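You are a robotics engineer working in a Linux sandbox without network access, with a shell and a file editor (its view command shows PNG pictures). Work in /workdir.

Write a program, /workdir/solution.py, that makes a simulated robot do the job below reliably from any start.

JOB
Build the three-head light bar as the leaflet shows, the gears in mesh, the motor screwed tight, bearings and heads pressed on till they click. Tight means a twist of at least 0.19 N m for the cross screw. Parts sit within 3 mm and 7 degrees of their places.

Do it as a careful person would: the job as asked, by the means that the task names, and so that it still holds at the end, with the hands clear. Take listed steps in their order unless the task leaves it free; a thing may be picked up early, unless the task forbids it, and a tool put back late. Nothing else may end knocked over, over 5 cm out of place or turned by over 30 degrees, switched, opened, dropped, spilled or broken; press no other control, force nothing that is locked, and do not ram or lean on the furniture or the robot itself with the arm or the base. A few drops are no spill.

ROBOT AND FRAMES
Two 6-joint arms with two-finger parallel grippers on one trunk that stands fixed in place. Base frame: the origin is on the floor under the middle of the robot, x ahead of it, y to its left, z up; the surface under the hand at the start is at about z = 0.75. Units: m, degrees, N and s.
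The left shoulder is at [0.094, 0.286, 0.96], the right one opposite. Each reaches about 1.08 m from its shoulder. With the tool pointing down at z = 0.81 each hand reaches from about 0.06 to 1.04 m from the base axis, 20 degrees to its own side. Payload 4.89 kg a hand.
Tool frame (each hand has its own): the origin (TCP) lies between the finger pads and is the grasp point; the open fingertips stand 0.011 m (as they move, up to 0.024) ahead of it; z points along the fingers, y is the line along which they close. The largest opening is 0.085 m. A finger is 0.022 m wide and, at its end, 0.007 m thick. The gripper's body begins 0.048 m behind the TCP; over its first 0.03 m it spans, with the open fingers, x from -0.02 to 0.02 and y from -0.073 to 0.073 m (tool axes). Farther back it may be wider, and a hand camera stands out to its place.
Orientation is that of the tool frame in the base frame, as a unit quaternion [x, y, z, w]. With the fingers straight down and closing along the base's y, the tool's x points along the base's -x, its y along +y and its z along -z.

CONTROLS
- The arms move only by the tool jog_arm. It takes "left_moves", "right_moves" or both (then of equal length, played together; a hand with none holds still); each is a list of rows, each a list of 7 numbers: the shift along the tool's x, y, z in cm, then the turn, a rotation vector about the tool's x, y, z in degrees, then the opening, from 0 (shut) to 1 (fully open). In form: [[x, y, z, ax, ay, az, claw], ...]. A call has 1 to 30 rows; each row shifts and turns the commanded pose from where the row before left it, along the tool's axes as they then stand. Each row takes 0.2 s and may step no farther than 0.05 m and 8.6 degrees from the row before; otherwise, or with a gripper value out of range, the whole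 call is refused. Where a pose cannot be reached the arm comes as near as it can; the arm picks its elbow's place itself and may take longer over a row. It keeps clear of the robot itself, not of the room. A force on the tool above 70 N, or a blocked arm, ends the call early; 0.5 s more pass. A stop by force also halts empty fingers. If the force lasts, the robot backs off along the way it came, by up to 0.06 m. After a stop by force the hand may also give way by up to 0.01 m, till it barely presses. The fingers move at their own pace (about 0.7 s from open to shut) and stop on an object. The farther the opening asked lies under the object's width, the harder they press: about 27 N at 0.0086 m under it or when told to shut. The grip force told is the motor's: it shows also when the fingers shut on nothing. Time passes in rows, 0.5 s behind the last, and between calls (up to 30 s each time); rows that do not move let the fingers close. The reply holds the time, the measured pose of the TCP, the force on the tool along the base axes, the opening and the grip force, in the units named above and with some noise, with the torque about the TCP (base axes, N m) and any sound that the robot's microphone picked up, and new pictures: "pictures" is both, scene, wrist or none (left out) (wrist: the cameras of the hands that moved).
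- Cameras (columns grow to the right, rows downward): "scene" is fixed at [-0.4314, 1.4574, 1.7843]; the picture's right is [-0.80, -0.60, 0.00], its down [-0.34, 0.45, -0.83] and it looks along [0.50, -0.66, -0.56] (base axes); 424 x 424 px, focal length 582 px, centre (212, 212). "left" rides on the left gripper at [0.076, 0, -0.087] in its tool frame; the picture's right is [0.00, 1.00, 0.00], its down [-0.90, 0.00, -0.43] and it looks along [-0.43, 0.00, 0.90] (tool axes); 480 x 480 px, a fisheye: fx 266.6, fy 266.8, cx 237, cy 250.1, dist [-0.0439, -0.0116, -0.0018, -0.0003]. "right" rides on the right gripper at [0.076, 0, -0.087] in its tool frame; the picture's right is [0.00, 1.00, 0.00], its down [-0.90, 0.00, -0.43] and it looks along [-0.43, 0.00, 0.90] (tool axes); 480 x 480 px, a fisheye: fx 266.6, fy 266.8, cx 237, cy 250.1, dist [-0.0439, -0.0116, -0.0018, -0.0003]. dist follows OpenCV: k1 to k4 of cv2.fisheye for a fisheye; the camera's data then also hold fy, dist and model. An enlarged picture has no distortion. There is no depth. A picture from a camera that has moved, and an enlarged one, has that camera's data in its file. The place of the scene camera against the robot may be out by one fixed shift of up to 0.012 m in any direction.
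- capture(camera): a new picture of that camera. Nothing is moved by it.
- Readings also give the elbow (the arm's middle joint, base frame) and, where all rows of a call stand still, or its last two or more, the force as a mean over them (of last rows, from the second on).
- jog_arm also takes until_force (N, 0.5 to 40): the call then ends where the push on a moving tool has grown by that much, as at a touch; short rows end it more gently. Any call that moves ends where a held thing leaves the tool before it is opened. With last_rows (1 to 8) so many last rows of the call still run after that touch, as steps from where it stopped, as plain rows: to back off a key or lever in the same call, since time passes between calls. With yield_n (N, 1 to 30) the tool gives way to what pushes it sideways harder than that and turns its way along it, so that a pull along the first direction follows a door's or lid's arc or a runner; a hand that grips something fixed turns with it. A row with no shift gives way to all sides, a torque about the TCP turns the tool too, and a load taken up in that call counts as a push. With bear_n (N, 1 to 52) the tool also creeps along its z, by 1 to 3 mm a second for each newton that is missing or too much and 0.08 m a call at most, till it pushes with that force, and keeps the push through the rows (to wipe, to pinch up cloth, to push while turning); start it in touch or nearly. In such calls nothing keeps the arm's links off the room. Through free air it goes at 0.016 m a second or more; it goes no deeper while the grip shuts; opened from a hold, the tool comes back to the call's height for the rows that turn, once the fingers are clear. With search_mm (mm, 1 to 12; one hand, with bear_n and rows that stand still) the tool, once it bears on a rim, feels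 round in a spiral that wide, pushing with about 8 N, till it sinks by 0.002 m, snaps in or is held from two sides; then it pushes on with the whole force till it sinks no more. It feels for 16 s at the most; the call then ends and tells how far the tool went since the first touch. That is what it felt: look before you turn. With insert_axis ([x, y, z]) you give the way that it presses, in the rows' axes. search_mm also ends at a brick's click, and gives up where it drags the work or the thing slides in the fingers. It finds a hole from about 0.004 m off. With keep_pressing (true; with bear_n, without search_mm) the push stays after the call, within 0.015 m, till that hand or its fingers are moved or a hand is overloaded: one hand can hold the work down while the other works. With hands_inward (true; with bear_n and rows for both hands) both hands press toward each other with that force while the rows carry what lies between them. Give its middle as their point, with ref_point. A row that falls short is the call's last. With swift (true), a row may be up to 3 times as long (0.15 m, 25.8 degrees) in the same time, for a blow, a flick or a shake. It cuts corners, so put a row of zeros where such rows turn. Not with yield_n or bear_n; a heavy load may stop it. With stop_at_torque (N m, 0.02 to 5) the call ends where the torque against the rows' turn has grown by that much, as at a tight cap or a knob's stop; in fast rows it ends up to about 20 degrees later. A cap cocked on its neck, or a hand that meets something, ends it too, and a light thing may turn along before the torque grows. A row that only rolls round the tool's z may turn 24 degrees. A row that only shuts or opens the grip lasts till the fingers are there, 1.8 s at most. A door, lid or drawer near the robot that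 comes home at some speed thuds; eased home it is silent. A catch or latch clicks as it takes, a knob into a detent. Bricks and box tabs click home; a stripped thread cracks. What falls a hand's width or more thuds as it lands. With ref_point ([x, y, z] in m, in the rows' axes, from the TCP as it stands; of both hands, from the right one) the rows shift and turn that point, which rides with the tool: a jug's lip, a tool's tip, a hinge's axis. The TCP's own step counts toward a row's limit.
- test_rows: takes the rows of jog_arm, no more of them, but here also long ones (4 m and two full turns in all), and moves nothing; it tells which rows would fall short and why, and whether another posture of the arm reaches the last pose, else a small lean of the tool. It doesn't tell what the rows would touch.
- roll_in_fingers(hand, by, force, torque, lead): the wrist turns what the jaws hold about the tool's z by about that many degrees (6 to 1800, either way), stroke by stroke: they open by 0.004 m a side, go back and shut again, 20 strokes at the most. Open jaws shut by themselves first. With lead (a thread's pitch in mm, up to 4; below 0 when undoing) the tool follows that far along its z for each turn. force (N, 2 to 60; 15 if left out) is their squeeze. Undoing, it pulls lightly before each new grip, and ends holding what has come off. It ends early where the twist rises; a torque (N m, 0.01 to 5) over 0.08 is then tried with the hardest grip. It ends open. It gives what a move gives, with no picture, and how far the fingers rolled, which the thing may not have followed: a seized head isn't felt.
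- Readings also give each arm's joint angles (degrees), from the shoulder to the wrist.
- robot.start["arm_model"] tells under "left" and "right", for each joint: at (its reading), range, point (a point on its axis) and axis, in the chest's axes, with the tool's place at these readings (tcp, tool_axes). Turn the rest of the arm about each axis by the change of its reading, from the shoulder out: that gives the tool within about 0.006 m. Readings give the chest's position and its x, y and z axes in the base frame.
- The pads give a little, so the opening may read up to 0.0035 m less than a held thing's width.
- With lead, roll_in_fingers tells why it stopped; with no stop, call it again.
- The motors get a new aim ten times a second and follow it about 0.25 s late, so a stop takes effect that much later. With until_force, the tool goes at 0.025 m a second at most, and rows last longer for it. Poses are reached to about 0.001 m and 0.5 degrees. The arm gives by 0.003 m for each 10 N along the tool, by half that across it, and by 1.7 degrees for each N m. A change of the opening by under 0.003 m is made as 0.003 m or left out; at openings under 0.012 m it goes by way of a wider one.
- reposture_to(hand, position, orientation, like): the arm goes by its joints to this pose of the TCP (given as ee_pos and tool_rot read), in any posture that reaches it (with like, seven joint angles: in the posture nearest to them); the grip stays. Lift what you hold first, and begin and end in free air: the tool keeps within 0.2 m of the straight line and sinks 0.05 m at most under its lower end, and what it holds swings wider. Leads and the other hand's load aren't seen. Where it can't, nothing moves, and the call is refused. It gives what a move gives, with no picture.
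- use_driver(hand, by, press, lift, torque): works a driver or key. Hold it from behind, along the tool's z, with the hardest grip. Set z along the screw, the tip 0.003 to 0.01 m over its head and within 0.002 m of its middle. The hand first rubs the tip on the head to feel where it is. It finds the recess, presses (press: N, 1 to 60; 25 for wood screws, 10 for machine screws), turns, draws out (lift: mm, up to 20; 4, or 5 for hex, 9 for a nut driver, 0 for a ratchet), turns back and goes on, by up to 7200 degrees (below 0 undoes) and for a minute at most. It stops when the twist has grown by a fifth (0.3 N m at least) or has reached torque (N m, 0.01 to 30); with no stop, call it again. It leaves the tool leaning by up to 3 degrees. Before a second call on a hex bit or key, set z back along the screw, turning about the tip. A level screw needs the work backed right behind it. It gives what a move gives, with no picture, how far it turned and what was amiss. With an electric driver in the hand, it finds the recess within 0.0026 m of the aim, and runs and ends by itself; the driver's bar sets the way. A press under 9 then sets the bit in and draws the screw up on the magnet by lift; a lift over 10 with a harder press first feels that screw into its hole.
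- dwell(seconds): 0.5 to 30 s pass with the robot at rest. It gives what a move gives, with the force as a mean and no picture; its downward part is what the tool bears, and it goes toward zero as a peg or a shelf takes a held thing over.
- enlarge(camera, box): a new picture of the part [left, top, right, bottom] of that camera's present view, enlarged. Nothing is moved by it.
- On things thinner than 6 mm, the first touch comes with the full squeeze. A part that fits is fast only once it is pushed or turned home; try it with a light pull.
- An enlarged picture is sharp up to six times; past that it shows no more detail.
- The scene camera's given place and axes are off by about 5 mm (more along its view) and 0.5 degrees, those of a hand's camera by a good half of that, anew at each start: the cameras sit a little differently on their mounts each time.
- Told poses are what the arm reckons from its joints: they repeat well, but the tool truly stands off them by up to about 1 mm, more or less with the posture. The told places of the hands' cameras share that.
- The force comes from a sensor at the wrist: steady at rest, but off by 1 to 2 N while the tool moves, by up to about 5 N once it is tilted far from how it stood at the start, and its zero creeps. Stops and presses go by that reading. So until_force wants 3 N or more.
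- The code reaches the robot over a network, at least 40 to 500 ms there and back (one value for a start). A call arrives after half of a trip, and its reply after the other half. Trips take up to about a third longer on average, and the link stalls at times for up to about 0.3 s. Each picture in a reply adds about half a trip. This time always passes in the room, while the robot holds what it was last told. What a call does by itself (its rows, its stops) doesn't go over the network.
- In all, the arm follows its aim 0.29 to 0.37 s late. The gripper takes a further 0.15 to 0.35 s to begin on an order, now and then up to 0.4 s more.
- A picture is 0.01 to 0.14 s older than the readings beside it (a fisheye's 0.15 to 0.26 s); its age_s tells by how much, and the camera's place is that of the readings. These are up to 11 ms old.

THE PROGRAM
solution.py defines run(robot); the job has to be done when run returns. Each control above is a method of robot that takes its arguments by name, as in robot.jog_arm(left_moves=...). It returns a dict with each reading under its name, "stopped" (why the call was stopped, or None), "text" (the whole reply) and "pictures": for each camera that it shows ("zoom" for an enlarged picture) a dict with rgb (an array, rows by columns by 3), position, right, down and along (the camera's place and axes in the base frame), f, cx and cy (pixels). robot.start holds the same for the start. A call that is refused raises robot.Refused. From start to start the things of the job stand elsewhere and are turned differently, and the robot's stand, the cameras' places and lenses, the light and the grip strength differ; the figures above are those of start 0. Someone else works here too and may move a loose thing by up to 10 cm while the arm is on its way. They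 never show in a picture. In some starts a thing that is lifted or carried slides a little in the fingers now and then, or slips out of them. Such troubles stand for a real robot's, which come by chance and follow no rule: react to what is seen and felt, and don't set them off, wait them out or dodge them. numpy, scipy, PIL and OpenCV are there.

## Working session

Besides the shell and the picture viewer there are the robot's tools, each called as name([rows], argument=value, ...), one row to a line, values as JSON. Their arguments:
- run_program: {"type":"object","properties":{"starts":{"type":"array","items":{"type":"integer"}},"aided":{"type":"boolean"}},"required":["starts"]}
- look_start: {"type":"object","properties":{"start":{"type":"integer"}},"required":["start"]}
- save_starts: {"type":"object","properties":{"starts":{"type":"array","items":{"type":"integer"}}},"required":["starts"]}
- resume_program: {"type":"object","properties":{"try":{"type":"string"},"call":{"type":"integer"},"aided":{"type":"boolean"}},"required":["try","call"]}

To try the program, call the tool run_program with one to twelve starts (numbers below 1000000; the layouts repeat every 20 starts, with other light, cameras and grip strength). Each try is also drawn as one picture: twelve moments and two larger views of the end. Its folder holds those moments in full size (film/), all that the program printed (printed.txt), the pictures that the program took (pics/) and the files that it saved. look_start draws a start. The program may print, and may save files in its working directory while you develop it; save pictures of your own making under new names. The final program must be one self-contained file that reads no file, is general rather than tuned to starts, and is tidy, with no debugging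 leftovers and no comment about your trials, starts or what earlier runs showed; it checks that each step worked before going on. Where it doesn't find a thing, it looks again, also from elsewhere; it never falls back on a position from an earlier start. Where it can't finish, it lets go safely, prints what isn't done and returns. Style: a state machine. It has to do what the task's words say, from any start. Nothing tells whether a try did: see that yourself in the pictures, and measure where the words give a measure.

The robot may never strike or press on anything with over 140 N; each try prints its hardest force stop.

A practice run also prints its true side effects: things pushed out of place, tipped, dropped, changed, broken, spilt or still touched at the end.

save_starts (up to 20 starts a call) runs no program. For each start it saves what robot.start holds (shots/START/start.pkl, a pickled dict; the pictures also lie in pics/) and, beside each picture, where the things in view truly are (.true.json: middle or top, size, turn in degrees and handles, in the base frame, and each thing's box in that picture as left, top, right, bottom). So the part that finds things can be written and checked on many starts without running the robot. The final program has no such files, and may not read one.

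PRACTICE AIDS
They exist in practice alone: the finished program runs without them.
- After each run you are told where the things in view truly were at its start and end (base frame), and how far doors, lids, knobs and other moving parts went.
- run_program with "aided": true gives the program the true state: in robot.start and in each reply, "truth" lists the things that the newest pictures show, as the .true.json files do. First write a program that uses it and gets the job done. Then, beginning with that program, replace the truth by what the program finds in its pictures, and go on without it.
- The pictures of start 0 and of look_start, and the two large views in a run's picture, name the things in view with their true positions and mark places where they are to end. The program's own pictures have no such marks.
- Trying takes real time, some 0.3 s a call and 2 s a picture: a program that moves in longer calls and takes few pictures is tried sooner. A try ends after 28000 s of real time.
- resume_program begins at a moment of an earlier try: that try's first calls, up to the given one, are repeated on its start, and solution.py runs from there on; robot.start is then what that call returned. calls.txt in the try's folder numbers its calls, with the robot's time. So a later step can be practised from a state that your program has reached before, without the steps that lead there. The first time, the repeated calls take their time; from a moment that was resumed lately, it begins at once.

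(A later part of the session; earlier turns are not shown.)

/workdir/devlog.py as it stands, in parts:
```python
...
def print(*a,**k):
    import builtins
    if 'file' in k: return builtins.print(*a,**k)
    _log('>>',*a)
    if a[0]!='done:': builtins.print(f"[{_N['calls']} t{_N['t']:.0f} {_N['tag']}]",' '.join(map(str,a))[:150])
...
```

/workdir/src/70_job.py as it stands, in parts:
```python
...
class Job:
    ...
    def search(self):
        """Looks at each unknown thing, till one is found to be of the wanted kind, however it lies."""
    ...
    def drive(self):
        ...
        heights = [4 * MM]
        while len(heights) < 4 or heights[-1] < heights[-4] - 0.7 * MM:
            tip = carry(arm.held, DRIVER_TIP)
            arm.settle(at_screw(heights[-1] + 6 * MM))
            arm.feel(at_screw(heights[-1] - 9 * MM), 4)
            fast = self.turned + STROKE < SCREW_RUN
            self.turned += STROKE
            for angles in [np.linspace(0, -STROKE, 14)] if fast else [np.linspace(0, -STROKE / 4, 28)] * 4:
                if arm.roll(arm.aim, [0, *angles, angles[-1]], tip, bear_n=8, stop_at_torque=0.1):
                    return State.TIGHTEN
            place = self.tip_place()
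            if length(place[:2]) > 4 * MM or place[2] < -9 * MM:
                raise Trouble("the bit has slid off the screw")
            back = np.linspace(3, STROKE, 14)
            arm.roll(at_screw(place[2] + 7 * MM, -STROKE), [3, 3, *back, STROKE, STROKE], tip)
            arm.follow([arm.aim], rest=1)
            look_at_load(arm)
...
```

run_program(starts=[0,2,19,21], aided=true)

```text
start 0: the program ran to its end; ended at 561 s after 212 calls; force stops 0; side effects: none; picture: runs/019_start0/film.png
truly, at the start (base frame, m): short bar chassis middle [0.563, 0.255, 0.783], turned -89.0 degrees; geared spindle middle [0.81, 0.548, 0.785], turned 124.0 degrees; geared spindle middle [0.439, 0.401, 0.785], turned 64.0 degrees; geared spindle middle [0.42, 0.533, 0.785], turned -135.0 degrees; idler gear middle [0.707, 0.381, 0.76], turned -46.0 degrees; motor sleeve middle [0.444, 0.2, 0.763], turned 49.0 degrees; end block middle [0.718, 0.29, 0.768], turned -57.0 degrees; idler gear middle [0.747, 0.138, 0.76], turned -29.0 degrees; motor sleeve middle [0.758, 0.065, 0.763], turned -44.0 degrees; end block middle [0.67, 0.175, 0.768], turned 2.0 degrees; drive motor middle [0.465, 0.729, 0.772], turned -157.0 degrees; ball bearing middle [0.498, 0.58, 0.756], turned -11.0 degrees; beam head middle [0.422, -0.107, 0.77], turned 120.0 degrees; ball bearing middle [0.735, 0.533, 0.756], turned -36.0 degrees; beam head middle [0.549, -0.04, 0.77], turned -2.0 degrees; ball bearing middle [0.642, 0.726, 0.756], turned -75.0 degrees
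truly, at the end (base frame, m): short bar chassis middle [0.563, 0.255, 0.783], turned -89.0 degrees; geared spindle middle [0.756, 0.81, 0.784], turned -21.0 degrees; geared spindle middle [0.439, 0.401, 0.785], turned 64.0 degrees; geared spindle middle [0.42, 0.533, 0.785], turned -135.0 degrees; idler gear middle [0.707, 0.381, 0.76], turned -46.0 degrees; motor sleeve middle [0.444, 0.2, 0.763], turned 49.0 degrees; end block middle [0.712, 0.288, 0.768], turned -58.0 degrees; idler gear middle [0.747, 0.138, 0.76], turned -29.0 degrees; end block middle [0.67, 0.175, 0.768], turned 2.0 degrees; drive motor middle [0.465, 0.729, 0.772], turned -157.0 degrees; ball bearing middle [0.498, 0.58, 0.756], turned -11.0 degrees; ball bearing middle [0.735, 0.533, 0.756], turned -36.0 degrees; beam head middle [0.549, -0.04, 0.77], turned -2.0 degrees; ball bearing middle [0.642, 0.726, 0.756], turned -75.0 degrees; beam head middle [0.619, -0.252, 0.77], turned -27.0 degrees; cross screw middle [0.487, -0.207, 0.754], turned 111.0 degrees
[103 t267 endblock1_fetch] scatter the left arm stopped: stopped in row 3 (left hand): the held thing left the tool; the commanded pose is now the measured one
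[212 t561 bearing1_survey] Not done: bearing 1, bearing 2, bearing 3, spindle 1, spindle 2, spindle 3, idler 1, idler 2, sleeve 1, sleeve 2, motor 1, screw 1, screw 2, screw 1 t

start 2: the program ran to its end; ended at 343 s after 134 calls; force stops 0; side effects: none; picture: runs/019_start2/film.png
truly, at the start (base frame, m): short bar chassis middle [0.545, 0.05, 0.783], turned -90.0 degrees; geared spindle middle [0.637, 0.541, 0.785], turned -17.0 degrees; geared spindle middle [0.709, 0.165, 0.785], turned -109.0 degrees; geared spindle middle [0.66, 0.278, 0.791], turned -40.0 degrees; idler gear middle [0.383, 0.291, 0.76], turned -158.0 degrees; motor sleeve middle [0.426, -0.271, 0.763], turned 174.0 degrees; end block middle [0.723, 0.046, 0.768], turned 95.0 degrees; idler gear middle [0.391, 0.106, 0.76], turned -62.0 degrees; motor sleeve middle [0.421, -0.212, 0.763], turned 148.0 degrees; end block middle [0.729, -0.045, 0.768], turned 161.0 degrees; drive motor middle [0.443, 0.391, 0.772], turned 86.0 degrees; ball bearing middle [0.737, 0.344, 0.756], turned 168.0 degrees; beam head middle [0.534, -0.214, 0.77], turned -125.0 degrees; ball bearing middle [0.461, 0.294, 0.756], turned -149.0 degrees; beam head middle [0.39, -0.462, 0.77], turned -151.0 degrees; ball bearing middle [0.446, 0.233, 0.756], turned -2.0 degrees
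truly, at the end (base frame, m): short bar chassis middle [0.545, 0.05, 0.783], turned -90.0 degrees; geared spindle middle [0.644, 0.532, 0.785], turned 22.0 degrees; geared spindle middle [0.709, 0.165, 0.785], turned -109.0 degrees; geared spindle middle [0.478, 0.469, 0.784], turned 3.0 degrees; idler gear middle [0.383, 0.291, 0.76], turned -158.0 degrees; motor sleeve middle [0.426, -0.271, 0.763], turned 174.0 degrees; end block middle [0.723, 0.046, 0.768], turned 95.0 degrees; idler gear middle [0.391, 0.106, 0.76], turned -62.0 degrees; motor sleeve middle [0.421, -0.212, 0.763], turned 148.0 degrees; end block middle [0.729, -0.045, 0.768], turned 161.0 degrees; drive motor middle [0.544, 0.338, 0.772], turned 88.0 degrees; ball bearing middle [0.737, 0.344, 0.756], turned 168.0 degrees; beam head middle [0.534, -0.214, 0.77], turned -125.0 degrees; ball bearing middle [0.461, 0.294, 0.756], turned -149.0 degrees; beam head middle [0.39, -0.462, 0.77], turned -151.0 degrees; ball bearing middle [0.735, 0.606, 0.756], turned -118.0 degrees
[84 t216 bearing1_fetch] scatter the left arm stopped: it fell short
[134 t343 bearing1_survey] Not done: bearing 1, bearing 2, bearing 3, spindle 1, spindle 2, spindle 3, idler 1, idler 2, sleeve 1, sleeve 2, motor 1, screw 1, screw 2, screw 1 t

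start 19: the program ran to its end; ended at 2693 s after 1064 calls; force stops 0; side effects: none; picture: runs/019_start19/film.png
truly, at the start (base frame, m): short bar chassis middle [0.553, 0.015, 0.783], turned -88.0 degrees; geared spindle middle [0.624, 0.539, 0.785], turned -118.0 degrees; geared spindle middle [0.788, 0.358, 0.785], turned 44.0 degrees; geared spindle middle [0.562, 0.296, 0.785], turned 80.0 degrees; idler gear middle [0.467, 0.444, 0.76], turned -5.0 degrees; motor sleeve middle [0.372, -0.047, 0.763], turned -175.0 degrees; end block middle [0.685, 0.174, 0.768], turned 137.0 degrees; idler gear middle [0.438, 0.311, 0.76], turned -5.0 degrees; motor sleeve middle [0.633, -0.224, 0.763], turned -60.0 degrees; end block middle [0.713, 0.072, 0.768], turned -69.0 degrees; drive motor middle [0.395, 0.176, 0.772], turned -163.0 degrees; ball bearing middle [0.409, 0.401, 0.756], turned -7.0 degrees; beam head middle [0.609, -0.285, 0.77], turned -179.0 degrees; ball bearing middle [0.539, 0.4, 0.756], turned -109.0 degrees; beam head middle [0.721, -0.064, 0.77], turned -69.0 degrees; ball bearing middle [0.804, 0.272, 0.756], turned -22.0 degrees
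truly, at the end (base frame, m): short bar chassis middle [0.553, 0.015, 0.783], turned -88.0 degrees; geared spindle middle [0.624, 0.539, 0.785], turned -118.0 degrees; geared spindle middle [0.788, 0.358, 0.785], turned 44.0 degrees; geared spindle middle [0.562, 0.296, 0.785], turned 80.0 degrees; idler gear middle [0.467, 0.444, 0.76], turned -5.0 degrees; end block middle [0.547, 0.22, 0.76], turned -90.0 degrees; idler gear middle [0.438, 0.311, 0.76], turned -5.0 degrees; motor sleeve middle [0.585, 0.146, 0.796], turned -55.0 degrees; end block middle [0.547, 0.189, 0.776], turned -88.0 degrees; drive motor middle [0.548, 0.144, 0.817], turned 92.0 degrees; ball bearing middle [0.409, 0.401, 0.756], turned -7.0 degrees; beam head middle [0.609, -0.285, 0.77], turned -179.0 degrees; ball bearing middle [0.539, 0.4, 0.756], turned -109.0 degrees; beam head middle [0.721, -0.064, 0.77], turned -69.0 degrees; ball bearing middle [0.804, 0.272, 0.756], turned -22.0 degrees; beam head middle [0.433, -0.243, 0.77], turned -53.0 degrees
[204 t467 screw1tight_drive] drive: the screw does not sink
[303 t733 screw2tight_drive] drive: the screw does not sink
[373 t928 endblock1_align] align: the left arm stopped: stopped in row 6 (left hand): the held thing left the tool; the commanded pose is now the measured one
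[425 t1049 endblock1_seat] seat: the left arm stopped: stopped in row 4 (left hand): the held thing left the tool; the commanded pose is now the measured one
[501 t1230 endblock2_search] search: no end block is in sight
[545 t1338 endblock2_search] search: no end block is in sight
[598 t1481 endblock2_search] search: no end block is in sight
[643 t1596 endblock2_search] search: no end block is in sight
[688 t1712 endblock2_search] search: no end block is in sight
[733 t1827 endblock2_search] search: no end block is in sight
[785 t1964 endblock2_choose] choose: the hands cannot get at a end block
[829 t2076 endblock2_search] search: no end block is in sight
[882 t2219 endblock2_search] search: no end block is in sight
[927 t2335 endblock2_search] search: no end block is in sight
[972 t2451 endblock2_search] search: no end block is in sight
[1017 t2567 endblock2_search] search: no end block is in sight
[1062 t2683 endblock2_search] search: no end block is in sight
[1064 t2692 endblock2_finish] Not done: end block 2

start 21: the program ran to its end; ended at 862 s after 391 calls; force stops 0; side effects: none; picture: runs/019_start21/film.png
truly, at the start (base frame, m): short bar chassis middle [0.445, 0.1, 0.783], turned -90.0 degrees; geared spindle middle [0.534, 0.497, 0.791], turned -98.0 degrees; geared spindle middle [0.524, 0.426, 0.791], turned -73.0 degrees; geared spindle middle [0.74, 0.409, 0.785], turned 68.0 degrees; idler gear middle [0.289, 0.144, 0.76], turned 30.0 degrees; motor sleeve middle [0.539, 0.012, 0.763], turned 73.0 degrees; end block middle [0.524, 0.181, 0.768], turned 4.0 degrees; idler gear middle [0.307, 0.026, 0.76], turned 34.0 degrees; motor sleeve middle [0.366, -0.234, 0.763], turned 19.0 degrees; end block middle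 [0.619, 0.189, 0.768], turned 155.0 degrees; drive motor middle [0.292, 0.293, 0.772], turned 36.0 degrees; ball bearing middle [0.628, 0.363, 0.756], turned 80.0 degrees; beam head middle [0.468, -0.146, 0.77], turned 99.0 degrees; ball bearing middle [0.312, 0.539, 0.756], turned -112.0 degrees; beam head middle [0.393, -0.361, 0.77], turned -147.0 degrees; ball bearing middle [0.296, 0.413, 0.756], turned -148.0 degrees
truly, at the end (base frame, m): short bar chassis middle [0.445, 0.1, 0.783], turned -90.0 degrees; geared spindle middle [0.534, 0.497, 0.791], turned -98.0 degrees; geared spindle middle [0.524, 0.426, 0.791], turned -73.0 degrees; geared spindle middle [0.74, 0.409, 0.785], turned 68.0 degrees; idler gear middle [0.289, 0.144, 0.76], turned 30.0 degrees; motor sleeve middle [0.482, 0.229, 0.796], turned 74.0 degrees; end block middle [0.445, -0.074, 0.776], turned 90.0 degrees; idler gear middle [0.307, 0.026, 0.76], turned 34.0 degrees; motor sleeve middle [0.408, 0.23, 0.796], turned 10.0 degrees; end block middle [0.445, 0.274, 0.776], turned 90.0 degrees; drive motor middle [0.445, 0.229, 0.817], turned -90.0 degrees; ball bearing middle [0.628, 0.363, 0.756], turned 80.0 degrees; beam head middle [0.468, -0.146, 0.77], turned 99.0 degrees; ball bearing middle [0.312, 0.539, 0.756], turned -112.0 degrees; beam head middle [0.393, -0.361, 0.77], turned -147.0 degrees; ball bearing middle [0.296, 0.413, 0.756], turned -148.0 degrees
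[391 t862 end_finish] The light bar is built.
```

```bash
cd /workdir; grep -v "^\S* \S*     {" runs/019_start0/log.txt | cut -c1-220 | grep -v " fit " | tail -40; echo; grep -v "^\S* \S*     {" runs/019_start2/log.txt | cut -c1-220 | grep -v " fit "| tail -40; grep -n -B3 "fell short" runs/019_start2/log.txt | cut -c1-400
```

```text
[0 t0] SURVEY bearing 1 cpu0
[39 t75]     bench 001 22 + 0 clutter [3961, 3622] []
[39 t75] CALIBRATE bearing 1 cpu12
[47 t106]     cal 002 4 m0.89 [-1.83 -0.8   0.    0.    0.01 -7.02 -0.02 -0.24  0.29  6.57 -1.77  1.4 ]
[57 t136]     cal 003 4 m0.93 [ 0.39  0.57 -0.04 -0.01  0.    2.44 -0.86  0.14 -2.2   0.46  2.53 -3.99]
[57 t136]     bench 004 22 + 0 clutter [3966, 3613] []
[57 t136] CHOOSE spindle 1 cpu24
[57 t136] FETCH spindle 1 cpu25 left final_grasp merit6.0 yaw30 tilt0
[65 t172] dropped spindle [744. 784. 750.]
[65 t172] CHOOSE sleeve 1 cpu25
[65 t172] FETCH sleeve 1 cpu26 left final_grasp merit6.0 yaw-110 tilt0
[75 t198] dropped sleeve [ 724. -176.  750.]
[75 t198] CHOOSE screw 1 cpu27
[75 t198] FETCH screw 1 cpu28 left final_grasp merit5.8 yaw-120 tilt0
[84 t223] dropped screw [ 484. -216.  750.]
[84 t223] CHOOSE head 1 cpu29
[84 t223] FETCH head 1 cpu29 left final_grasp merit6.0 yaw50 tilt0
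[95 t250] dropped head [444. -96. 750.]
[95 t250] CHOOSE end block 1 cpu30
[95 t250] FETCH end block 1 cpu30 left final_grasp merit4.9 yaw-147 tilt15
[103 t267] >> scatter the left arm stopped: stopped in row 3 (left hand): the held thing left the tool; the commanded pose is now the measured one
[103 t267] RECOVER end block 1 cpu30
[105 t271] CHOOSE screw 1 tight cpu30
[105 t271] FETCH screw 1 tight cpu30 left final_grasp merit5.8 yaw-123 tilt0
[117 t303] dropped driver [ 724. -296.  750.]
[117 t303] SURVEY bearing 1 cpu30
[155 t376]     bench 013 24 + 0 clutter [3982, 3593] [(32, array([431., -90.])), (4, array([ 490., -202.])), (60, array([ 714., -289.])), (20, array([ 714., -180.])), (12, array([ 717., -376.]))]
[161 t406] look 014 unknown thing [ 717.   -376.    756.63]
[168 t428] look 015 screw [ 716.18 -351.83  759.1 ]
[175 t449] look 016 unknown thing [ 713.84 -289.18  776.85]
[182 t470] look 017 unknown thing [ 490. -202.  753.]
[189 t490] look 018 unknown thing [ 714.12 -180.43  761.79]
[196 t510] look 019 unknown thing [431.11 -89.51 769.13]
[204 t536] look 020 end block [712.19 288.41 768.5 ]
[211 t556] look 021 spindle [753.54 807.66 785.  ]
[212 t561] >> Not done: bearing 1, bearing 2, bearing 3, spindle 1, spindle 2, spindle 3, idler 1, idler 2, sleeve 1, sleeve 2, motor 1, screw 1, screw 2, screw 1 tight, screw 2 tight, driver back in its stand, head 1, h

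[0 t0] SURVEY bearing 1 cpu0
[38 t72]     bench 001 22 + 0 clutter [6919] []
[38 t72] CALIBRATE bearing 1 cpu13
[46 t104]     cal 002 4 m0.81 [-1.52 -4.37 -0.1  -0.01  0.    1.46 -0.83  3.5  -4.59  1.3  -1.41 -1.19]
[56 t133]     cal 003 4 m0.85 [ 1.02  1.08 -0.03 -0.01  0.    3.88 -3.88  0.34 -1.81  2.39  0.95 -1.79]
[56 t133]     bench 004 22 + 0 clutter [7056] []
[56 t133] CHOOSE spindle 1 cpu25
[56 t133] FETCH spindle 1 cpu26 left final_grasp merit6.0 yaw10 tilt0
[66 t171] dropped spindle [504. 512. 750.]
[66 t171] CHOOSE motor 1 cpu26
[66 t171] FETCH motor 1 cpu26 left final_grasp merit5.7 yaw86 tilt0
[76 t194] dropped motor [544. 352. 750.]
[76 t194] CHOOSE bearing 1 cpu27
[76 t194] FETCH bearing 1 cpu28 left final_grasp merit6.0 yaw90 tilt0
[84 t216] >> scatter the left arm stopped: it fell short
[84 t216] RECOVER bearing 1 cpu30
[85 t218] CHOOSE end block 1 cpu30
[85 t218] CHOOSE idler 1 cpu30
[85 t218] CHOOSE screw 1 cpu30
[85 t218] CHOOSE sleeve 1 cpu30
[85 t218] SURVEY bearing 1 cpu30
[120 t291]     bench 008 21 + 0 clutter [6905] []
[126 t318] look 009 motor [543.81 337.49 772.5 ]
[133 t338] look 010 spindle [477.86 472.04 785.  ]
[134 t343] >> Not done: bearing 1, bearing 2, bearing 3, spindle 1, spindle 2, spindle 3, idler 1, idler 2, sleeve 1, sleeve 2, motor 1, screw 1, screw 2, screw 1 tight, screw 2 tight, driver back in its stand, head 1, h
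19-[78 t198]     fit 007 BEARING m0.99 d [ 0.03 -0.21 -0.01] r [-0.  0.  0.] at [446.8 232.8 750. ] inhand [   0.7   -1.7 -115. ]
20-[80 t203]     {'until_force': 6} [446.9 232.7 778.1] F [-0.7, -0.1, 0.2] w 0.0376
21-[84 t216]     {} [ 493.8 -305.9  870.2] F [0.6, 0.6, 0.5] w 0.0256 left hand out of reach, approached as far as the arm can: row 3 (row 3: the arm would meet the other arm; short by 0.008 m and 4.0 degrees)
22:[84 t216] >> scatter the left arm stopped: it fell short
```

```bash
cd /workdir && awk '/DRIVE/{f=1} f' runs/019_start19/log.txt | grep -v " fit " | cut -c1-250 | sed 's/the commanded pose.*//; s/bear_n/b/; s/stop_at_torque/st/' | head -75
```

```text
[163 t370]     {'until_force': 6} [ 706.  -227.3  919.4] F [0.6, 0.0, 0.0] w 0.0392
[165 t374] DRIVE screw 1 tight cpu33
[172 t394]     {'until_force': 4} [512.3 143.5 985.8] F [0.6, -0.4, 0.2] w 0.0272 stopped in row 7 (right hand): TOUCH
[173 t398]     {'b': 8, 'st': 0.1} [511.  144.4 984.2] F [0.1, -1.3, 6.0] w 0.0272 T [-0.18, 0.02, 0.0] ypr [-94.7  -0.5   0.2]
[180 t411]     {'until_force': 4} [512.2 142.6 984.2] F [-0.7, 0.1, 0.1] w 0.0272 stopped in row 6 (right hand): TOUCH
[181 t416]     {'b': 8, 'st': 0.1} [512.3 143.7 983.5] F [-0.7, -1.9, 7.5] w 0.0272 T [-0.27, 0.21, 0.0] ypr [-94.5  -0.2  -0.2]
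[186 t425]     {'until_force': 4} [513.3 141.9 985. ] F [0.4, -0.7, -0.2] w 0.0272 stopped in row 5 (right hand): TOUCH
[187 t430]     {'b': 8, 'st': 0.1} [512.6 144.8 982.9] F [-1.6, -0.8, 6.9] w 0.0272 T [-0.13, 0.44, -0.01] ypr [-94.6  -0.7  -0.3]
[192 t440]     {'until_force': 4} [513.  143.  982.8] F [-0.2, 0.0, 0.6] w 0.0272 stopped in row 6 (right hand): TOUCH
[193 t444]     {'b': 8, 'st': 0.1} [512.1 143.4 981.9] F [-0.9, -1.0, 8.2] w 0.0272 T [-0.13, 0.33, -0.01] ypr [-94.2  -0.   -0.2]
[200 t457]     {'until_force': 4} [513.2 143.  984.9] F [0.5, -0.3, 0.1] w 0.0272 stopped in row 5 (right hand): TOUCH
[201 t461]     {'b': 8, 'st': 0.1} [511.3 145.3 984.2] F [0.3, -1.0, 5.2] w 0.0272 T [0.04, 0.16, -0.02] ypr [-94.5   0.    0.2]
[204 t467] >> drive: the screw does not sink
[204 t467] RECOVER screw 1 tight cpu33
[205 t470] CHOOSE screw 1 tight cpu33
[205 t470] DRIVE screw 1 tight cpu33
[215 t498]     {'until_force': 4} [513.4 143.2 979. ] F [-0.4, 0.4, 2.7] w 0.0268
[216 t503]     {'b': 8, 'st': 0.1} [513.1 143.6 977.3] F [-1.0, -1.4, 8.2] w 0.0268 T [-0.16, 0.34, 0.0] ypr [-94.5  -0.   -0.5]
[223 t516]     {'until_force': 4} [512.2 142.6 979.3] F [0.1, -0.3, -0.8] w 0.0268 stopped in row 5 (right hand): TOUCH
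[224 t523]     {'b': 8, 'st': 0.1} [512.5 142.3 976.3] F [-0.6, 0.0, 7.8] w 0.0268 T [0.04, 0.34, 0.02] ypr [108.2  -0.3   0.1]
[225 t530]     {'b': 8, 'st': 0.1} [511.5 142.9 976.2] F [-0.4, -1.0, 8.3] w 0.0268 T [-0.09, 0.23, 0.0] ypr [40.9  0.1  0. ]
[226 t537]     {'b': 8, 'st': 0.1} [510.5 144.8 976. ] F [-0.7, -2.0, 7.6] w 0.0268 T [-0.19, 0.2, 0.0] ypr [-27.1  -0.4  -0.3]
[227 t544]     {'b': 8, 'st': 0.1} [511.6 143.7 975.8] F [-1.7, -1.5, 8.7] w 0.0268 T [-0.19, 0.32, 0.01] ypr [-94.6  -0.1   0.1]
[234 t557]     {'until_force': 4} [513.6 142.  977.4] F [0.4, -0.3, -0.9] w 0.0268 stopped in row 5 (right hand): TOUCH
[235 t564]     {'b': 8, 'st': 0.1} [512.7 141.6 975.6] F [-0.1, 0.4, 6.9] w 0.0268 T [0.13, 0.26, 0.01] ypr [108.   -0.3   0.1]
[236 t570]     {'b': 8, 'st': 0.1} [511.2 142.5 975.3] F [0.0, -0.4, 7.2] w 0.0268 T [0.0, 0.13, 0.01] ypr [40.4 -0.   0.1]
[237 t578]     {'b': 8, 'st': 0.1} [512.2 143.6 975.2] F [-0.3, -0.6, 7.7] w 0.0268 T [-0.08, 0.19, 0.01] ypr [-26.6   0.4  -0.2]
[238 t584]     {'b': 8, 'st': 0.1} [513.  144.2 974.9] F [-1.0, -1.1, 7.8] w 0.0268 T [-0.17, 0.28, 0.01] ypr [-94.3  -0.2  -0.5]
[245 t598]     {'until_force': 4} [513.5 143.4 975.9] F [0.0, 0.0, 0.4] w 0.0268 stopped in row 5 (right hand): TOUCH
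[246 t604]     {'b': 8, 'st': 0.1} [513.4 141.1 974.8] F [0.3, -0.5, 0.3] w 0.0268 T [-0.08, 0.03, 0.05] ypr [114.   -0.4   0.2] stopped in row 29 (right hand): the torque grew by the amount asked
[246 t604] TIGHTEN screw 1 tight cpu34
[247 t606]     {'b': 10} [513.2 141.5 974.7] F [0.05, -1.26, 9.76] w 0.0268 T [-0.16, 0.18, 0.32] ypr [113.7  -0.4   0.1]
[248 t607]     {'b': 5} [513.7 140.9 974.7] F [0.3, -0.81, 4.67] w 0.0268 T [-0.14, 0.02, 0.03] ypr [114.7  -0.5   0.2]
[249 t609]     {'b': 5} [513.6 141.1 974.7] F [0.32, -0.62, 4.29] w 0.0268 T [-0.03, 0.1, -0.02] ypr [116.1  -0.5   0.2]
[250 t610]     {'b': 5} [513.6 141.3 974.7] F [0.43, -0.52, 4.06] w 0.0268 T [-0.06, 0.13, -0.01] ypr [118.2  -0.6   0.2]
[251 t613]     {'until_force': 4} [513.5 141.2 993. ] F [0.2, -0.5, -1.4] w 0.0268
[252 t613] >> done: screw 1 tight
[252 t613] CHOOSE screw 2 tight cpu34
[252 t613] DRIVE screw 2 tight cpu34
[262 t640]     {'until_force': 4} [588.5 145.9 982.5] F [-0.4, -0.8, -0.4] w 0.0268 stopped in row 6 (right hand): TOUCH
[263 t645]     {'b': 8, 'st': 0.1} [586.1 147.  979.9] F [-0.7, -1.5, 8.2] w 0.0268 T [-0.14, 0.22, 0.01] ypr [-97.5   0.2  -0.2]
[270 t658]     {'until_force': 4} [587.9 145.5 980.8] F [-0.2, 0.0, -1.3] w 0.0268 stopped in row 5 (right hand): TOUCH
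[271 t662]     {'b': 8, 'st': 0.1} [586.6 149.7 979.3] F [-1.5, -2.1, 6.8] w 0.0268 T [-0.26, 0.32, -0.01] ypr [-97.9  -0.7  -0.2]
[276 t672]     {'until_force': 4} [587.9 145.  979.1] F [-0.3, -0.3, 0.4] w 0.0268 stopped in row 6 (right hand): TOUCH
[277 t676]     {'b': 8, 'st': 0.1} [586.2 148.  978.5] F [-1.1, -1.9, 7.8] w 0.0268 T [-0.21, 0.32, 0.01] ypr [-97.7  -0.2  -0.1]
[284 t690]     {'until_force': 4} [588.6 145.9 980.2] F [0.0, -0.7, -0.7] w 0.0268 stopped in row 5 (right hand): TOUCH
[285 t694]     {'b': 8, 'st': 0.1} [586.3 148.9 977.6] F [-1.4, -2.8, 5.9] w 0.0268 T [-0.43, 0.33, 0.0] ypr [-98.   -0.5  -0.1]
[291 t705]     {'until_force': 4} [588.7 145.7 979.4] F [0.2, 0.4, -0.8] w 0.0268 stopped in row 5 (right hand): TOUCH
[292 t710]     {'b': 8, 'st': 0.1} [586.5 148.4 978. ] F [-1.5, -1.7, 7.7] w 0.0268 T [-0.25, 0.33, -0.02] ypr [-97.9  -0.4  -0.2]
[299 t723]     {'until_force': 4} [588.3 145.6 980.1] F [0.3, -0.1, 0.3] w 0.0268 stopped in row 5 (right hand): TOUCH
[300 t727]     {'b': 8, 'st': 0.1} [587.  149.2 979.4] F [-0.5, -0.6, 4.5] w 0.0268 T [-0.04, 0.23, 0.01] ypr [-97.9   0.1  -0.3]
[303 t733] >> drive: the screw does not sink
[303 t733] RECOVER screw 2 tight cpu35
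[304 t736] CHOOSE screw 2 tight cpu35
[304 t736] DRIVE screw 2 tight cpu35
[313 t762]     {'until_force': 4} [586.9 145.8 977.2] F [0.1, -0.3, 0.3] w 0.0268 stopped in row 8 (right hand): TOUCH
[314 t769]     {'b': 8, 'st': 0.1} [585.7 144.3 976.2] F [-0.2, -0.8, 8.0] w 0.0268 T [-0.01, 0.16, 0.02] ypr [104.8   0.1  -0.2]
[315 t776]     {'b': 8, 'st': 0.1} [584.7 144.6 976. ] F [0.7, -0.3, 6.8] w 0.0268 T [0.02, 0.03, 0.03] ypr [37.2  0.1  0.1]
[316 t783]     {'b': 8, 'st': 0.1} [583.6 147.7 975.7] F [0.6, -1.3, 7.0] w 0.0268 T [-0.08, -0.04, -0.02] ypr [-30.5  -0.3  -0.2]
[317 t790]     {'b': 8, 'st': 0.1} [585.8 148.4 975.6] F [0.1, -1.1, 8.2] w 0.0268 T [-0.17, 0.03, 0.0] ypr [-97.5  -0.3   0. ]
[324 t803]     {'until_force': 4} [588.7 145.6 976.6] F [-0.1, -0.6, -0.8] w 0.0268 stopped in row 5 (right hand): TOUCH
[325 t810]     {'b': 8, 'st': 0.1} [586.4 143.2 975.4] F [-0.4, -0.8, 6.7] w 0.0268 T [0.04, 0.3, 0.02] ypr [104.4  -0.2  -0. ]
[326 t817]     {'b': 8, 'st': 0.1} [583.6 145.3 975.4] F [-0.6, -1.6, 7.2] w 0.0268 T [-0.11, 0.2, 0.02] ypr [36.9 -0.  -0.3]
[327 t824]     {'b': 8, 'st': 0.1} [584.7 148.1 975. ] F [-0.7, -2.2, 7.7] w 0.0268 T [-0.3, 0.23, 0.02] ypr [-30.5  -0.1  -0.4]
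[328 t831]     {'b': 8, 'st': 0.1} [586.9 149.3 975. ] F [-1.6, -2.5, 6.3] w 0.0268 T [-0.26, 0.34, 0.03] ypr [-98.   -0.6  -0. ]
[335 t844]     {'until_force': 4} [587.8 144.8 976.2] F [-0.5, -0.2, -0.4] w 0.0268 stopped in row 5 (right hand): TOUCH
[336 t851]     {'b': 8, 'st': 0.1} [584.9 142.8 974.6] F [0.2, -0.2, 6.5] w 0.0268 T [0.16, 0.13, 0.0] ypr [104.5  -0.2  -0.6]
[337 t854]     {'b': 8, 'st': 0.1} [583.7 143.2 974.6] F [-0.1, -0.3, 0.7] w 0.0268 T [0.05, 0.09, -0.01] ypr [83.2 -0.3 -0.6] stopped in row 13 (right hand): the torque grew by the amount asked
[337 t854] TIGHTEN screw 2 tight cpu36
[338 t856]     {'b': 10} [583.7 143.3 974.6] F [-0.5, -1.02, 9.52] w 0.0268 T [-0.08, 0.18, 0.02] ypr [82.3 -0.3 -0.5]
[339 t857]     {'b': 10} [583.7 143.3 974.6] F [-0.47, -0.78, 9.72] w 0.0268 T [-0.06, 0.16, 0.0] ypr [81.4 -0.4 -0.6]
[340 t859]     {'b': 10} [583.7 143.4 974.6] F [-0.31, -0.77, 9.05] w 0.0268 T [-0.05, 0.21, 0.04] ypr [80.5 -0.3 -0.5]
[341 t860]     {'b': 10} [583.6 143.5 974.6] F [-0.23, -1.02, 9.56] w 0.0268 T [-0.02, 0.2, 0.13] ypr [79.8 -0.3 -0.5]
[342 t862]     {'b': 10} [583.6 143.6 974.6] F [-0.33, -0.86, 9.57] w 0.0268 T [-0.08, 0.21, 0.19] ypr [78.9 -0.3 -0.5]
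[343 t863]     {'b': 10} [583.5 143.6 974.6] F [-0.36, -0.83, 9.49] w 0.0268 T [-0.06, 0.22, 0.19] ypr [77.7 -0.3 -0.5]
```

```bash
cd /workdir && awk '/DRIVE/{f=1} f' runs/019_start19/log.txt | sed -n 1,150p | python3 -c "
import sys,re
best=[]
for l in sys.stdin:
    if ' fit ' in l and 'DRIVER' in l:
        best.append(l); 
        if len(best)==6:
            for g in (best[:3],best[3:]):
                b=max(g,key=lambda l:float(re.search(r' m(\S+)',l)[1])); print(b.split('inhand')[0].replace('    ',' '))
            best=[]
    else: print(l[:100].rstrip())
" | head -60; echo; awk '/DRIVE/{f=1} f' runs/019_start21/log.txt | grep -v " fit " | cut -c1-250 | sed 's/the commanded pose.*//; s/bear_n/b/; s/stop_at_torque/st/' | grep -v until_force | awk '{print $1,$2,$7,$8,$9,$11,$12,$13,$17,$18,$19,$21,$22}' | head -60
```

```text
[163 t370]     {'until_force': 6} [ 706.  -227.3  919.4] F [0.6, 0.0, 0.0] w 0.0392
[165 t374] DRIVE screw 1 tight cpu33
[158 t355]  fit 031 DRIVER m0.80 d [ 0.16 -0.96  0.09] r [ -0.13  -0.11 -11.66] at [ 708.8 -227.   750.1] 
[167 t379]  fit 033 DRIVER m0.98 d [-0.07 -0.01 -0.22] r [ 0.17 -0.28 -0.1 ] at [   0.8 0.5 -169.7] 
[168 t379]     fit 039 work m0.87 d [ 0.68 -0.87  0.43] r [-0.    0.    0.05] at [553.5  15.6 750. ]
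[172 t394]     {'until_force': 4} [512.3 143.5 985.8] F [0.6, -0.4, 0.2] w 0.0272 stopped in row 7 (
[173 t398]     {'bear_n': 8, 'stop_at_torque': 0.1} [511.  144.4 984.2] F [0.1, -1.3, 6.0] w 0.0272
[167 t379]  fit 036 DRIVER m0.98 d [-0.04 -0.01  0.02] r [ 0.17 -0.26 -0.22] at [   0.8 0.5 -169.7] 
[176 t404]  fit 040 DRIVER m0.98 d [ 0.13 -0.24  0.07] r [-0.19 -0.13  0.9 ] at [   1.3   -0.3 -169.6] 
[180 t411]     {'until_force': 4} [512.2 142.6 984.2] F [-0.7, 0.1, 0.1] w 0.0272 stopped in row 6 (
[181 t416]     {'bear_n': 8, 'stop_at_torque': 0.1} [512.3 143.7 983.5] F [-0.7, -1.9, 7.5] w 0.0272
[176 t404]  fit 043 DRIVER m0.98 d [-0.07 -0.26  0.1 ] r [-0.18  0.05  0.64] at [   1.1   -0.3 -169.8] 
[184 t421]  fit 046 DRIVER m0.98 d [-0.01 -0.14 -0.17] r [-0.06  0.08  0.66] at [   1.1   -0.6 -169.8] 
[186 t425]     {'until_force': 4} [513.3 141.9 985. ] F [0.4, -0.7, -0.2] w 0.0272 stopped in row 5
[187 t430]     {'bear_n': 8, 'stop_at_torque': 0.1} [512.6 144.8 982.9] F [-1.6, -0.8, 6.9] w 0.0272
[184 t421]  fit 049 DRIVER m0.98 d [ 0.2  -0.13 -0.22] r [-0.07 -0.1   1.2 ] at [   1.3   -0.6 -169.5] 
[190 t435]  fit 052 DRIVER m0.98 d [0.04 0.1  0.05] r [ 0.06 -0.09  0.39] at [   1.4   -0.3 -169.7] 
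[192 t440]     {'until_force': 4} [513.  143.  982.8] F [-0.2, 0.0, 0.6] w 0.0272 stopped in row 6 (
[193 t444]     {'bear_n': 8, 'stop_at_torque': 0.1} [512.1 143.4 981.9] F [-0.9, -1.0, 8.2] w 0.0272
[190 t435]  fit 055 DRIVER m0.97 d [-0.13  0.07  0.08] r [ 0.09  0.1  -0.58] at [   1.1   -0.3 -169.9] 
[196 t450]  fit 058 DRIVER m0.96 d [0.04 0.07 0.  ] r [-0.05 -0.01  0.44] at [   1.5   -0.4 -169.7] 
[200 t457]     {'until_force': 4} [513.2 143.  984.9] F [0.5, -0.3, 0.1] w 0.0272 stopped in row 5 (
[201 t461]     {'bear_n': 8, 'stop_at_torque': 0.1} [511.3 145.3 984.2] F [0.3, -1.0, 5.2] w 0.0272
[196 t450]  fit 061 DRIVER m0.96 d [ 0.03  0.07 -0.12] r [-0.05 -0.02  0.52] at [   1.5   -0.4 -169.7] 
[204 t467]  fit 064 DRIVER m0.98 d [-0.12 -0.05 -0.09] r [-0.01  0.08  0.27] at [   1.1   -0.4 -169.8] 
[204 t467] >> drive: the screw does not sink
[204 t467] RECOVER screw 1 tight cpu33
[205 t470] CHOOSE screw 1 tight cpu33
[205 t470] DRIVE screw 1 tight cpu33
[204 t467]  fit 067 DRIVER m0.98 d [ 0.15 -0.05 -0.19] r [-0.01 -0.07  0.35] at [   1.3   -0.4 -169.6] 
[208 t480]  fit 070 DRIVER m0.96 d [-0.04  0.26  0.03] r [ 0.17  0.08 -0.68] at [   0.8 0.3 -169.8] 
[209 t480]     fit 076 work m0.86 d [-0.17  0.27  0.12] r [ 0.   -0.   -0.04] at [553.6  15.8 750.2]
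[215 t498]     {'until_force': 4} [513.4 143.2 979. ] F [-0.4, 0.4, 2.7] w 0.0268
[216 t503]     {'bear_n': 8, 'stop_at_torque': 0.1} [513.1 143.6 977.3] F [-1.0, -1.4, 8.2] w 0.0268
[208 t480]  fit 073 DRIVER m0.96 d [-0.06  0.26 -0.09] r [ 0.17  0.07 -0.63] at [   0.9 0.3 -169.8] 
[219 t508]  fit 077 DRIVER m0.86 d [ 0.38 -0.23  3.86] r [-0.16 -0.13  2.33] at [   1.6   -0.3 -165.9] 
[223 t516]     {'until_force': 4} [512.2 142.6 979.3] F [0.1, -0.3, -0.8] w 0.0268 stopped in row 5
[224 t523]     {'bear_n': 8, 'stop_at_torque': 0.1} [512.5 142.3 976.3] F [-0.6, 0.0, 7.8] w 0.0268
[225 t530]     {'bear_n': 8, 'stop_at_torque': 0.1} [511.5 142.9 976.2] F [-0.4, -1.0, 8.3] w 0.0268
[226 t537]     {'bear_n': 8, 'stop_at_torque': 0.1} [510.5 144.8 976. ] F [-0.7, -2.0, 7.6] w 0.0268
[227 t544]     {'bear_n': 8, 'stop_at_torque': 0.1} [511.6 143.7 975.8] F [-1.7, -1.5, 8.7] w 0.0268
[219 t508]  fit 080 DRIVER m0.92 d [-0.05 -0.25  0.2 ] r [-0.13 -0.39  2.3 ] at [   1.9   -0.2 -165.5] 
[230 t549]  fit 083 DRIVER m0.98 d [-0.2   0.14  0.17] r [ 0.03 -0.14  0.88] at [   1.8   -0.1 -165.7] 
[234 t557]     {'until_force': 4} [513.6 142.  977.4] F [0.4, -0.3, -0.9] w 0.0268 stopped in row 5
[235 t564]     {'bear_n': 8, 'stop_at_torque': 0.1} [512.7 141.6 975.6] F [-0.1, 0.4, 6.9] w 0.0268
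[236 t570]     {'bear_n': 8, 'stop_at_torque': 0.1} [511.2 142.5 975.3] F [0.0, -0.4, 7.2] w 0.0268
[237 t578]     {'bear_n': 8, 'stop_at_torque': 0.1} [512.2 143.6 975.2] F [-0.3, -0.6, 7.7] w 0.0268
[238 t584]     {'bear_n': 8, 'stop_at_torque': 0.1} [513.  144.2 974.9] F [-1.0, -1.1, 7.8] w 0.0268
[230 t549]  fit 086 DRIVER m0.98 d [0.   0.17 0.1 ] r [ 0.01 -0.34  0.64] at [   2.1   -0.1 -165.5] 
[241 t590]  fit 089 DRIVER m0.97 d [-0.2  -0.12  0.04] r [ 0.01 -0.18  0.15] at [   2.1   -0.2 -165.7] 
[245 t598]     {'until_force': 4} [513.5 143.4 975.9] F [0.0, 0.0, 0.4] w 0.0268 stopped in row 5 (r
[246 t604]     {'bear_n': 8, 'stop_at_torque': 0.1} [513.4 141.1 974.8] F [0.3, -0.5, 0.3] w 0.0268
[246 t604] TIGHTEN screw 1 tight cpu34
[247 t606]     {'bear_n': 10} [513.2 141.5 974.7] F [0.05, -1.26, 9.76] w 0.0268 T [-0.16, 0.18, 0.3
[248 t607]     {'bear_n': 5} [513.7 140.9 974.7] F [0.3, -0.81, 4.67] w 0.0268 T [-0.14, 0.02, 0.03]
[249 t609]     {'bear_n': 5} [513.6 141.1 974.7] F [0.32, -0.62, 4.29] w 0.0268 T [-0.03, 0.1, -0.02
[250 t610]     {'bear_n': 5} [513.6 141.3 974.7] F [0.43, -0.52, 4.06] w 0.0268 T [-0.06, 0.13, -0.0
[251 t613]     {'until_force': 4} [513.5 141.2 993. ] F [0.2, -0.5, -1.4] w 0.0268
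[241 t590]  fit 092 DRIVER m0.98 d [ 0.05 -0.11 -0.05] r [ 0.01 -0.34 -0.23] at [   2.3   -0.2 -165.5] 
[252 t613]  fit 095 DRIVER m0.98 d [-0.04 -0.09  0.29] r [-0.01 -0.3   0.06] at [   2.9   -0.3 -165.4] 

[172 t356] cpu34          
[181 t378] [406.7 228.4 983.8] [-1.1, 0.9, 7.3] [0.24, 0.13, -0.03] [-143.9 -0.
[187 t391] [407.1 228.5 983.2] [-0.1, 1.2, 7.2] [-0.06, 0.08, 0.01] [-143.7 -0.1
[195 t406] [408. 229.2 982.3] [-1.9, -0.7, 7.6] [0.04, 0.26, 0.0] [-144. -0.6
[203 t422] [407.4 228.7 981.6] [-0.6, 0.9, 6.6] [0.02, 0.17, -0.01] [-144.1 -0.1
[211 t438] [407. 228.9 980.9] [-0.5, -0.8, 4.9] [0.02, 0.18, -0.02] [-144.3 -0.1
[219 t454] [406.5 228.1 980.1] [0.1, 0.5, 5.5] [0.01, 0.09, 0.0] [-143.8 0.4
[225 t470] [408.5 228.4 979.8] [-0.6, 2.1, 6.1] [0.08, 0.15, 0.01] [58.6 -0.3
[226 t476] [408.5 227.9 979.6] [0.0, 1.7, 8.3] [0.02, 0.08, 0.0] [-8.9 -0.1
[227 t483] [407.7 227.3 979.3] [-0.4, 0.8, 7.5] [0.13, 0.04, -0.01] [-76.5 0.4
[228 t490] [407.4 229.2 979.3] [0.3, 1.0, 8.0] [-0.02, 0.27, 0.0] [-144. 0.1
[234 t505] [407.7 228.1 979. F [0.1, 1.8, T [0.06, -0.02, ypr [58.8
[235 t512] [407.5 228.9 978.7] [0.9, 1.0, 7.8] [0.02, -0.14, -0.01] [-9.1 -0.3
[236 t518] [407.8 228.7 978.5] [1.4, 1.2, 5.7] [0.0, 0.04, 0.0] [-76.2 -0.
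[237 t525] [407.5 229.2 978.3] [0.0, 0.6, 8.3] [0.0, 0.19, -0.01] [-143.6 0.1
[245 t539] [407.6 228.1 978.1] [0.7, -0.3, 0.0] [-0.06, -0.01, 0.03] [114.3 0.2
[245 t539] cpu35          
[246 t540] 978.1] F [-0.51, 10.2] w 0.0271 0.04] ypr [113.4 -0.3] 
[247 t542] 978.1] F [-0.53, 9.84] w 0.0271 0.49] ypr [112.8 -0.1] 
[248 t543] 978.1] F [-0.27, 4.63] w 0.0271 0.05] ypr [113.5 0. ]
[249 t544] 978.1] F [-0.88, 5.25] w 0.0271 -0.01] ypr [114.9 -0.1] 
[250 t546] 978.1] F [0.05, 4.08] w 0.0271 -0.01] ypr [116.9 0.1] 
[252 t548] tight          
[252 t548] cpu35          
[252 t548] cpu35          
[263 t576] [483.7 229.5 983.6] [-1.3, 0.9, 8.5] [-0.03, 0.34, 0.0] [-142.5 -0.1
[269 t589] [484.2 230.1 982.5] [-0.5, 1.8, 6.9] [0.02, 0.24, 0.01] [-142.2 -0.1
[277 t605] [484.2 230.4 982. F [-1.0, 1.3, T [-0.03, 0.17, ypr [-142.4
[285 t621] [483.9 229.2 980.9] [-1.1, 0.7, 7.5] [0.09, 0.27, 0.0] [-142.6 0.3
[293 t636] [484.5 231. 980.4] [-1.1, 0.1, 7.3] [0.02, 0.12, -0.03] [-142.6 -0.1
[299 t649] [485.2 230.6 979.6] [-1.1, 0.6, 7.5] [0.13, 0.22, 0.0] [-142.4 -0.3
[307 t668] [481.1 226.3 979.2] [-0.9, 0.8, 7.2] [0.04, 0.07, 0.0] [59.9 -0.2
[308 t675] [479. 228.8 979.3] [-0.4, -0.2, 7.2] [-0.05, -0.07, 0.0] [-7.3 -0.2
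[309 t681] [482.2 230.7 979. F [-0.7, 0.0, T [-0.07, 0.15, ypr [-74.9
[310 t688] [484.6 230.5 978.7] [-0.9, 0.2, 7.3] [0.02, 0.16, 0.0] [-142.6 -0.1
[318 t706] [481.8 226.4 978.7] [-0.8, 0.0, 8.5] [-0.01, 0.17, 0.0] [60. 0.
[319 t713] [478.8 229.6 978.4] [-0.4, -0.4, 6.5] [-0.02, -0.05, 0.01] [-7.3 -0.3
[320 t720] [481.9 231.9 978.3] [-0.7, -0.5, 7.7] [-0.14, 0.12, 0.0] [-74.7 0.
[321 t727] [485.4 231.5 978.2] [-1.2, -1.0, 7.7] [-0.18, 0.21, -0.01] [-142.6 -0.4
[327 t740] [481.2 225.6 977.9] [-0.2, 0.1, -0.1] [-0.17, -0.01, 0.02] [85.4 -0.1
[327 t740] cpu36          
[328 t741] 977.9] F [-1.72, 10.49] w 0.0271 0.2] ypr [84.8 -0.4] 
[329 t742] 977.9] F [-1.48, 9.49] w 0.0271 0.52] ypr [84.6 -0.3] 
[330 t744] 977.9] F [-0.95, 4.67] w 0.0271 0.07] ypr [85.1 0.2] 
[331 t745] 977.6] F [-0.43, 4.34] w 0.0271 0.01] ypr [86.3 -0.1] 
[332 t746] 977.7] F [-1.14, 4.93] w 0.0271 0.0] ypr [88.4 0. ]
[334 t749] tight          
[334 t749] its stand cpu37        
[334 t749] its stand cpu37        
[343 t769] in its stand        
[343 t769] cpu37          
[343 t769] cpu37 left final_grasp yaw65 tilt15      
[352 t786] cpu37          
[355 t790] cpu38          
[358 t797] cpu38          
[364 t808] cpu38          
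[365 t808] 1          
[365 t808] cpu38          
[365 t808] cpu38 right final_grasp yaw-87 tilt15      
[375 t832] cpu39          
```

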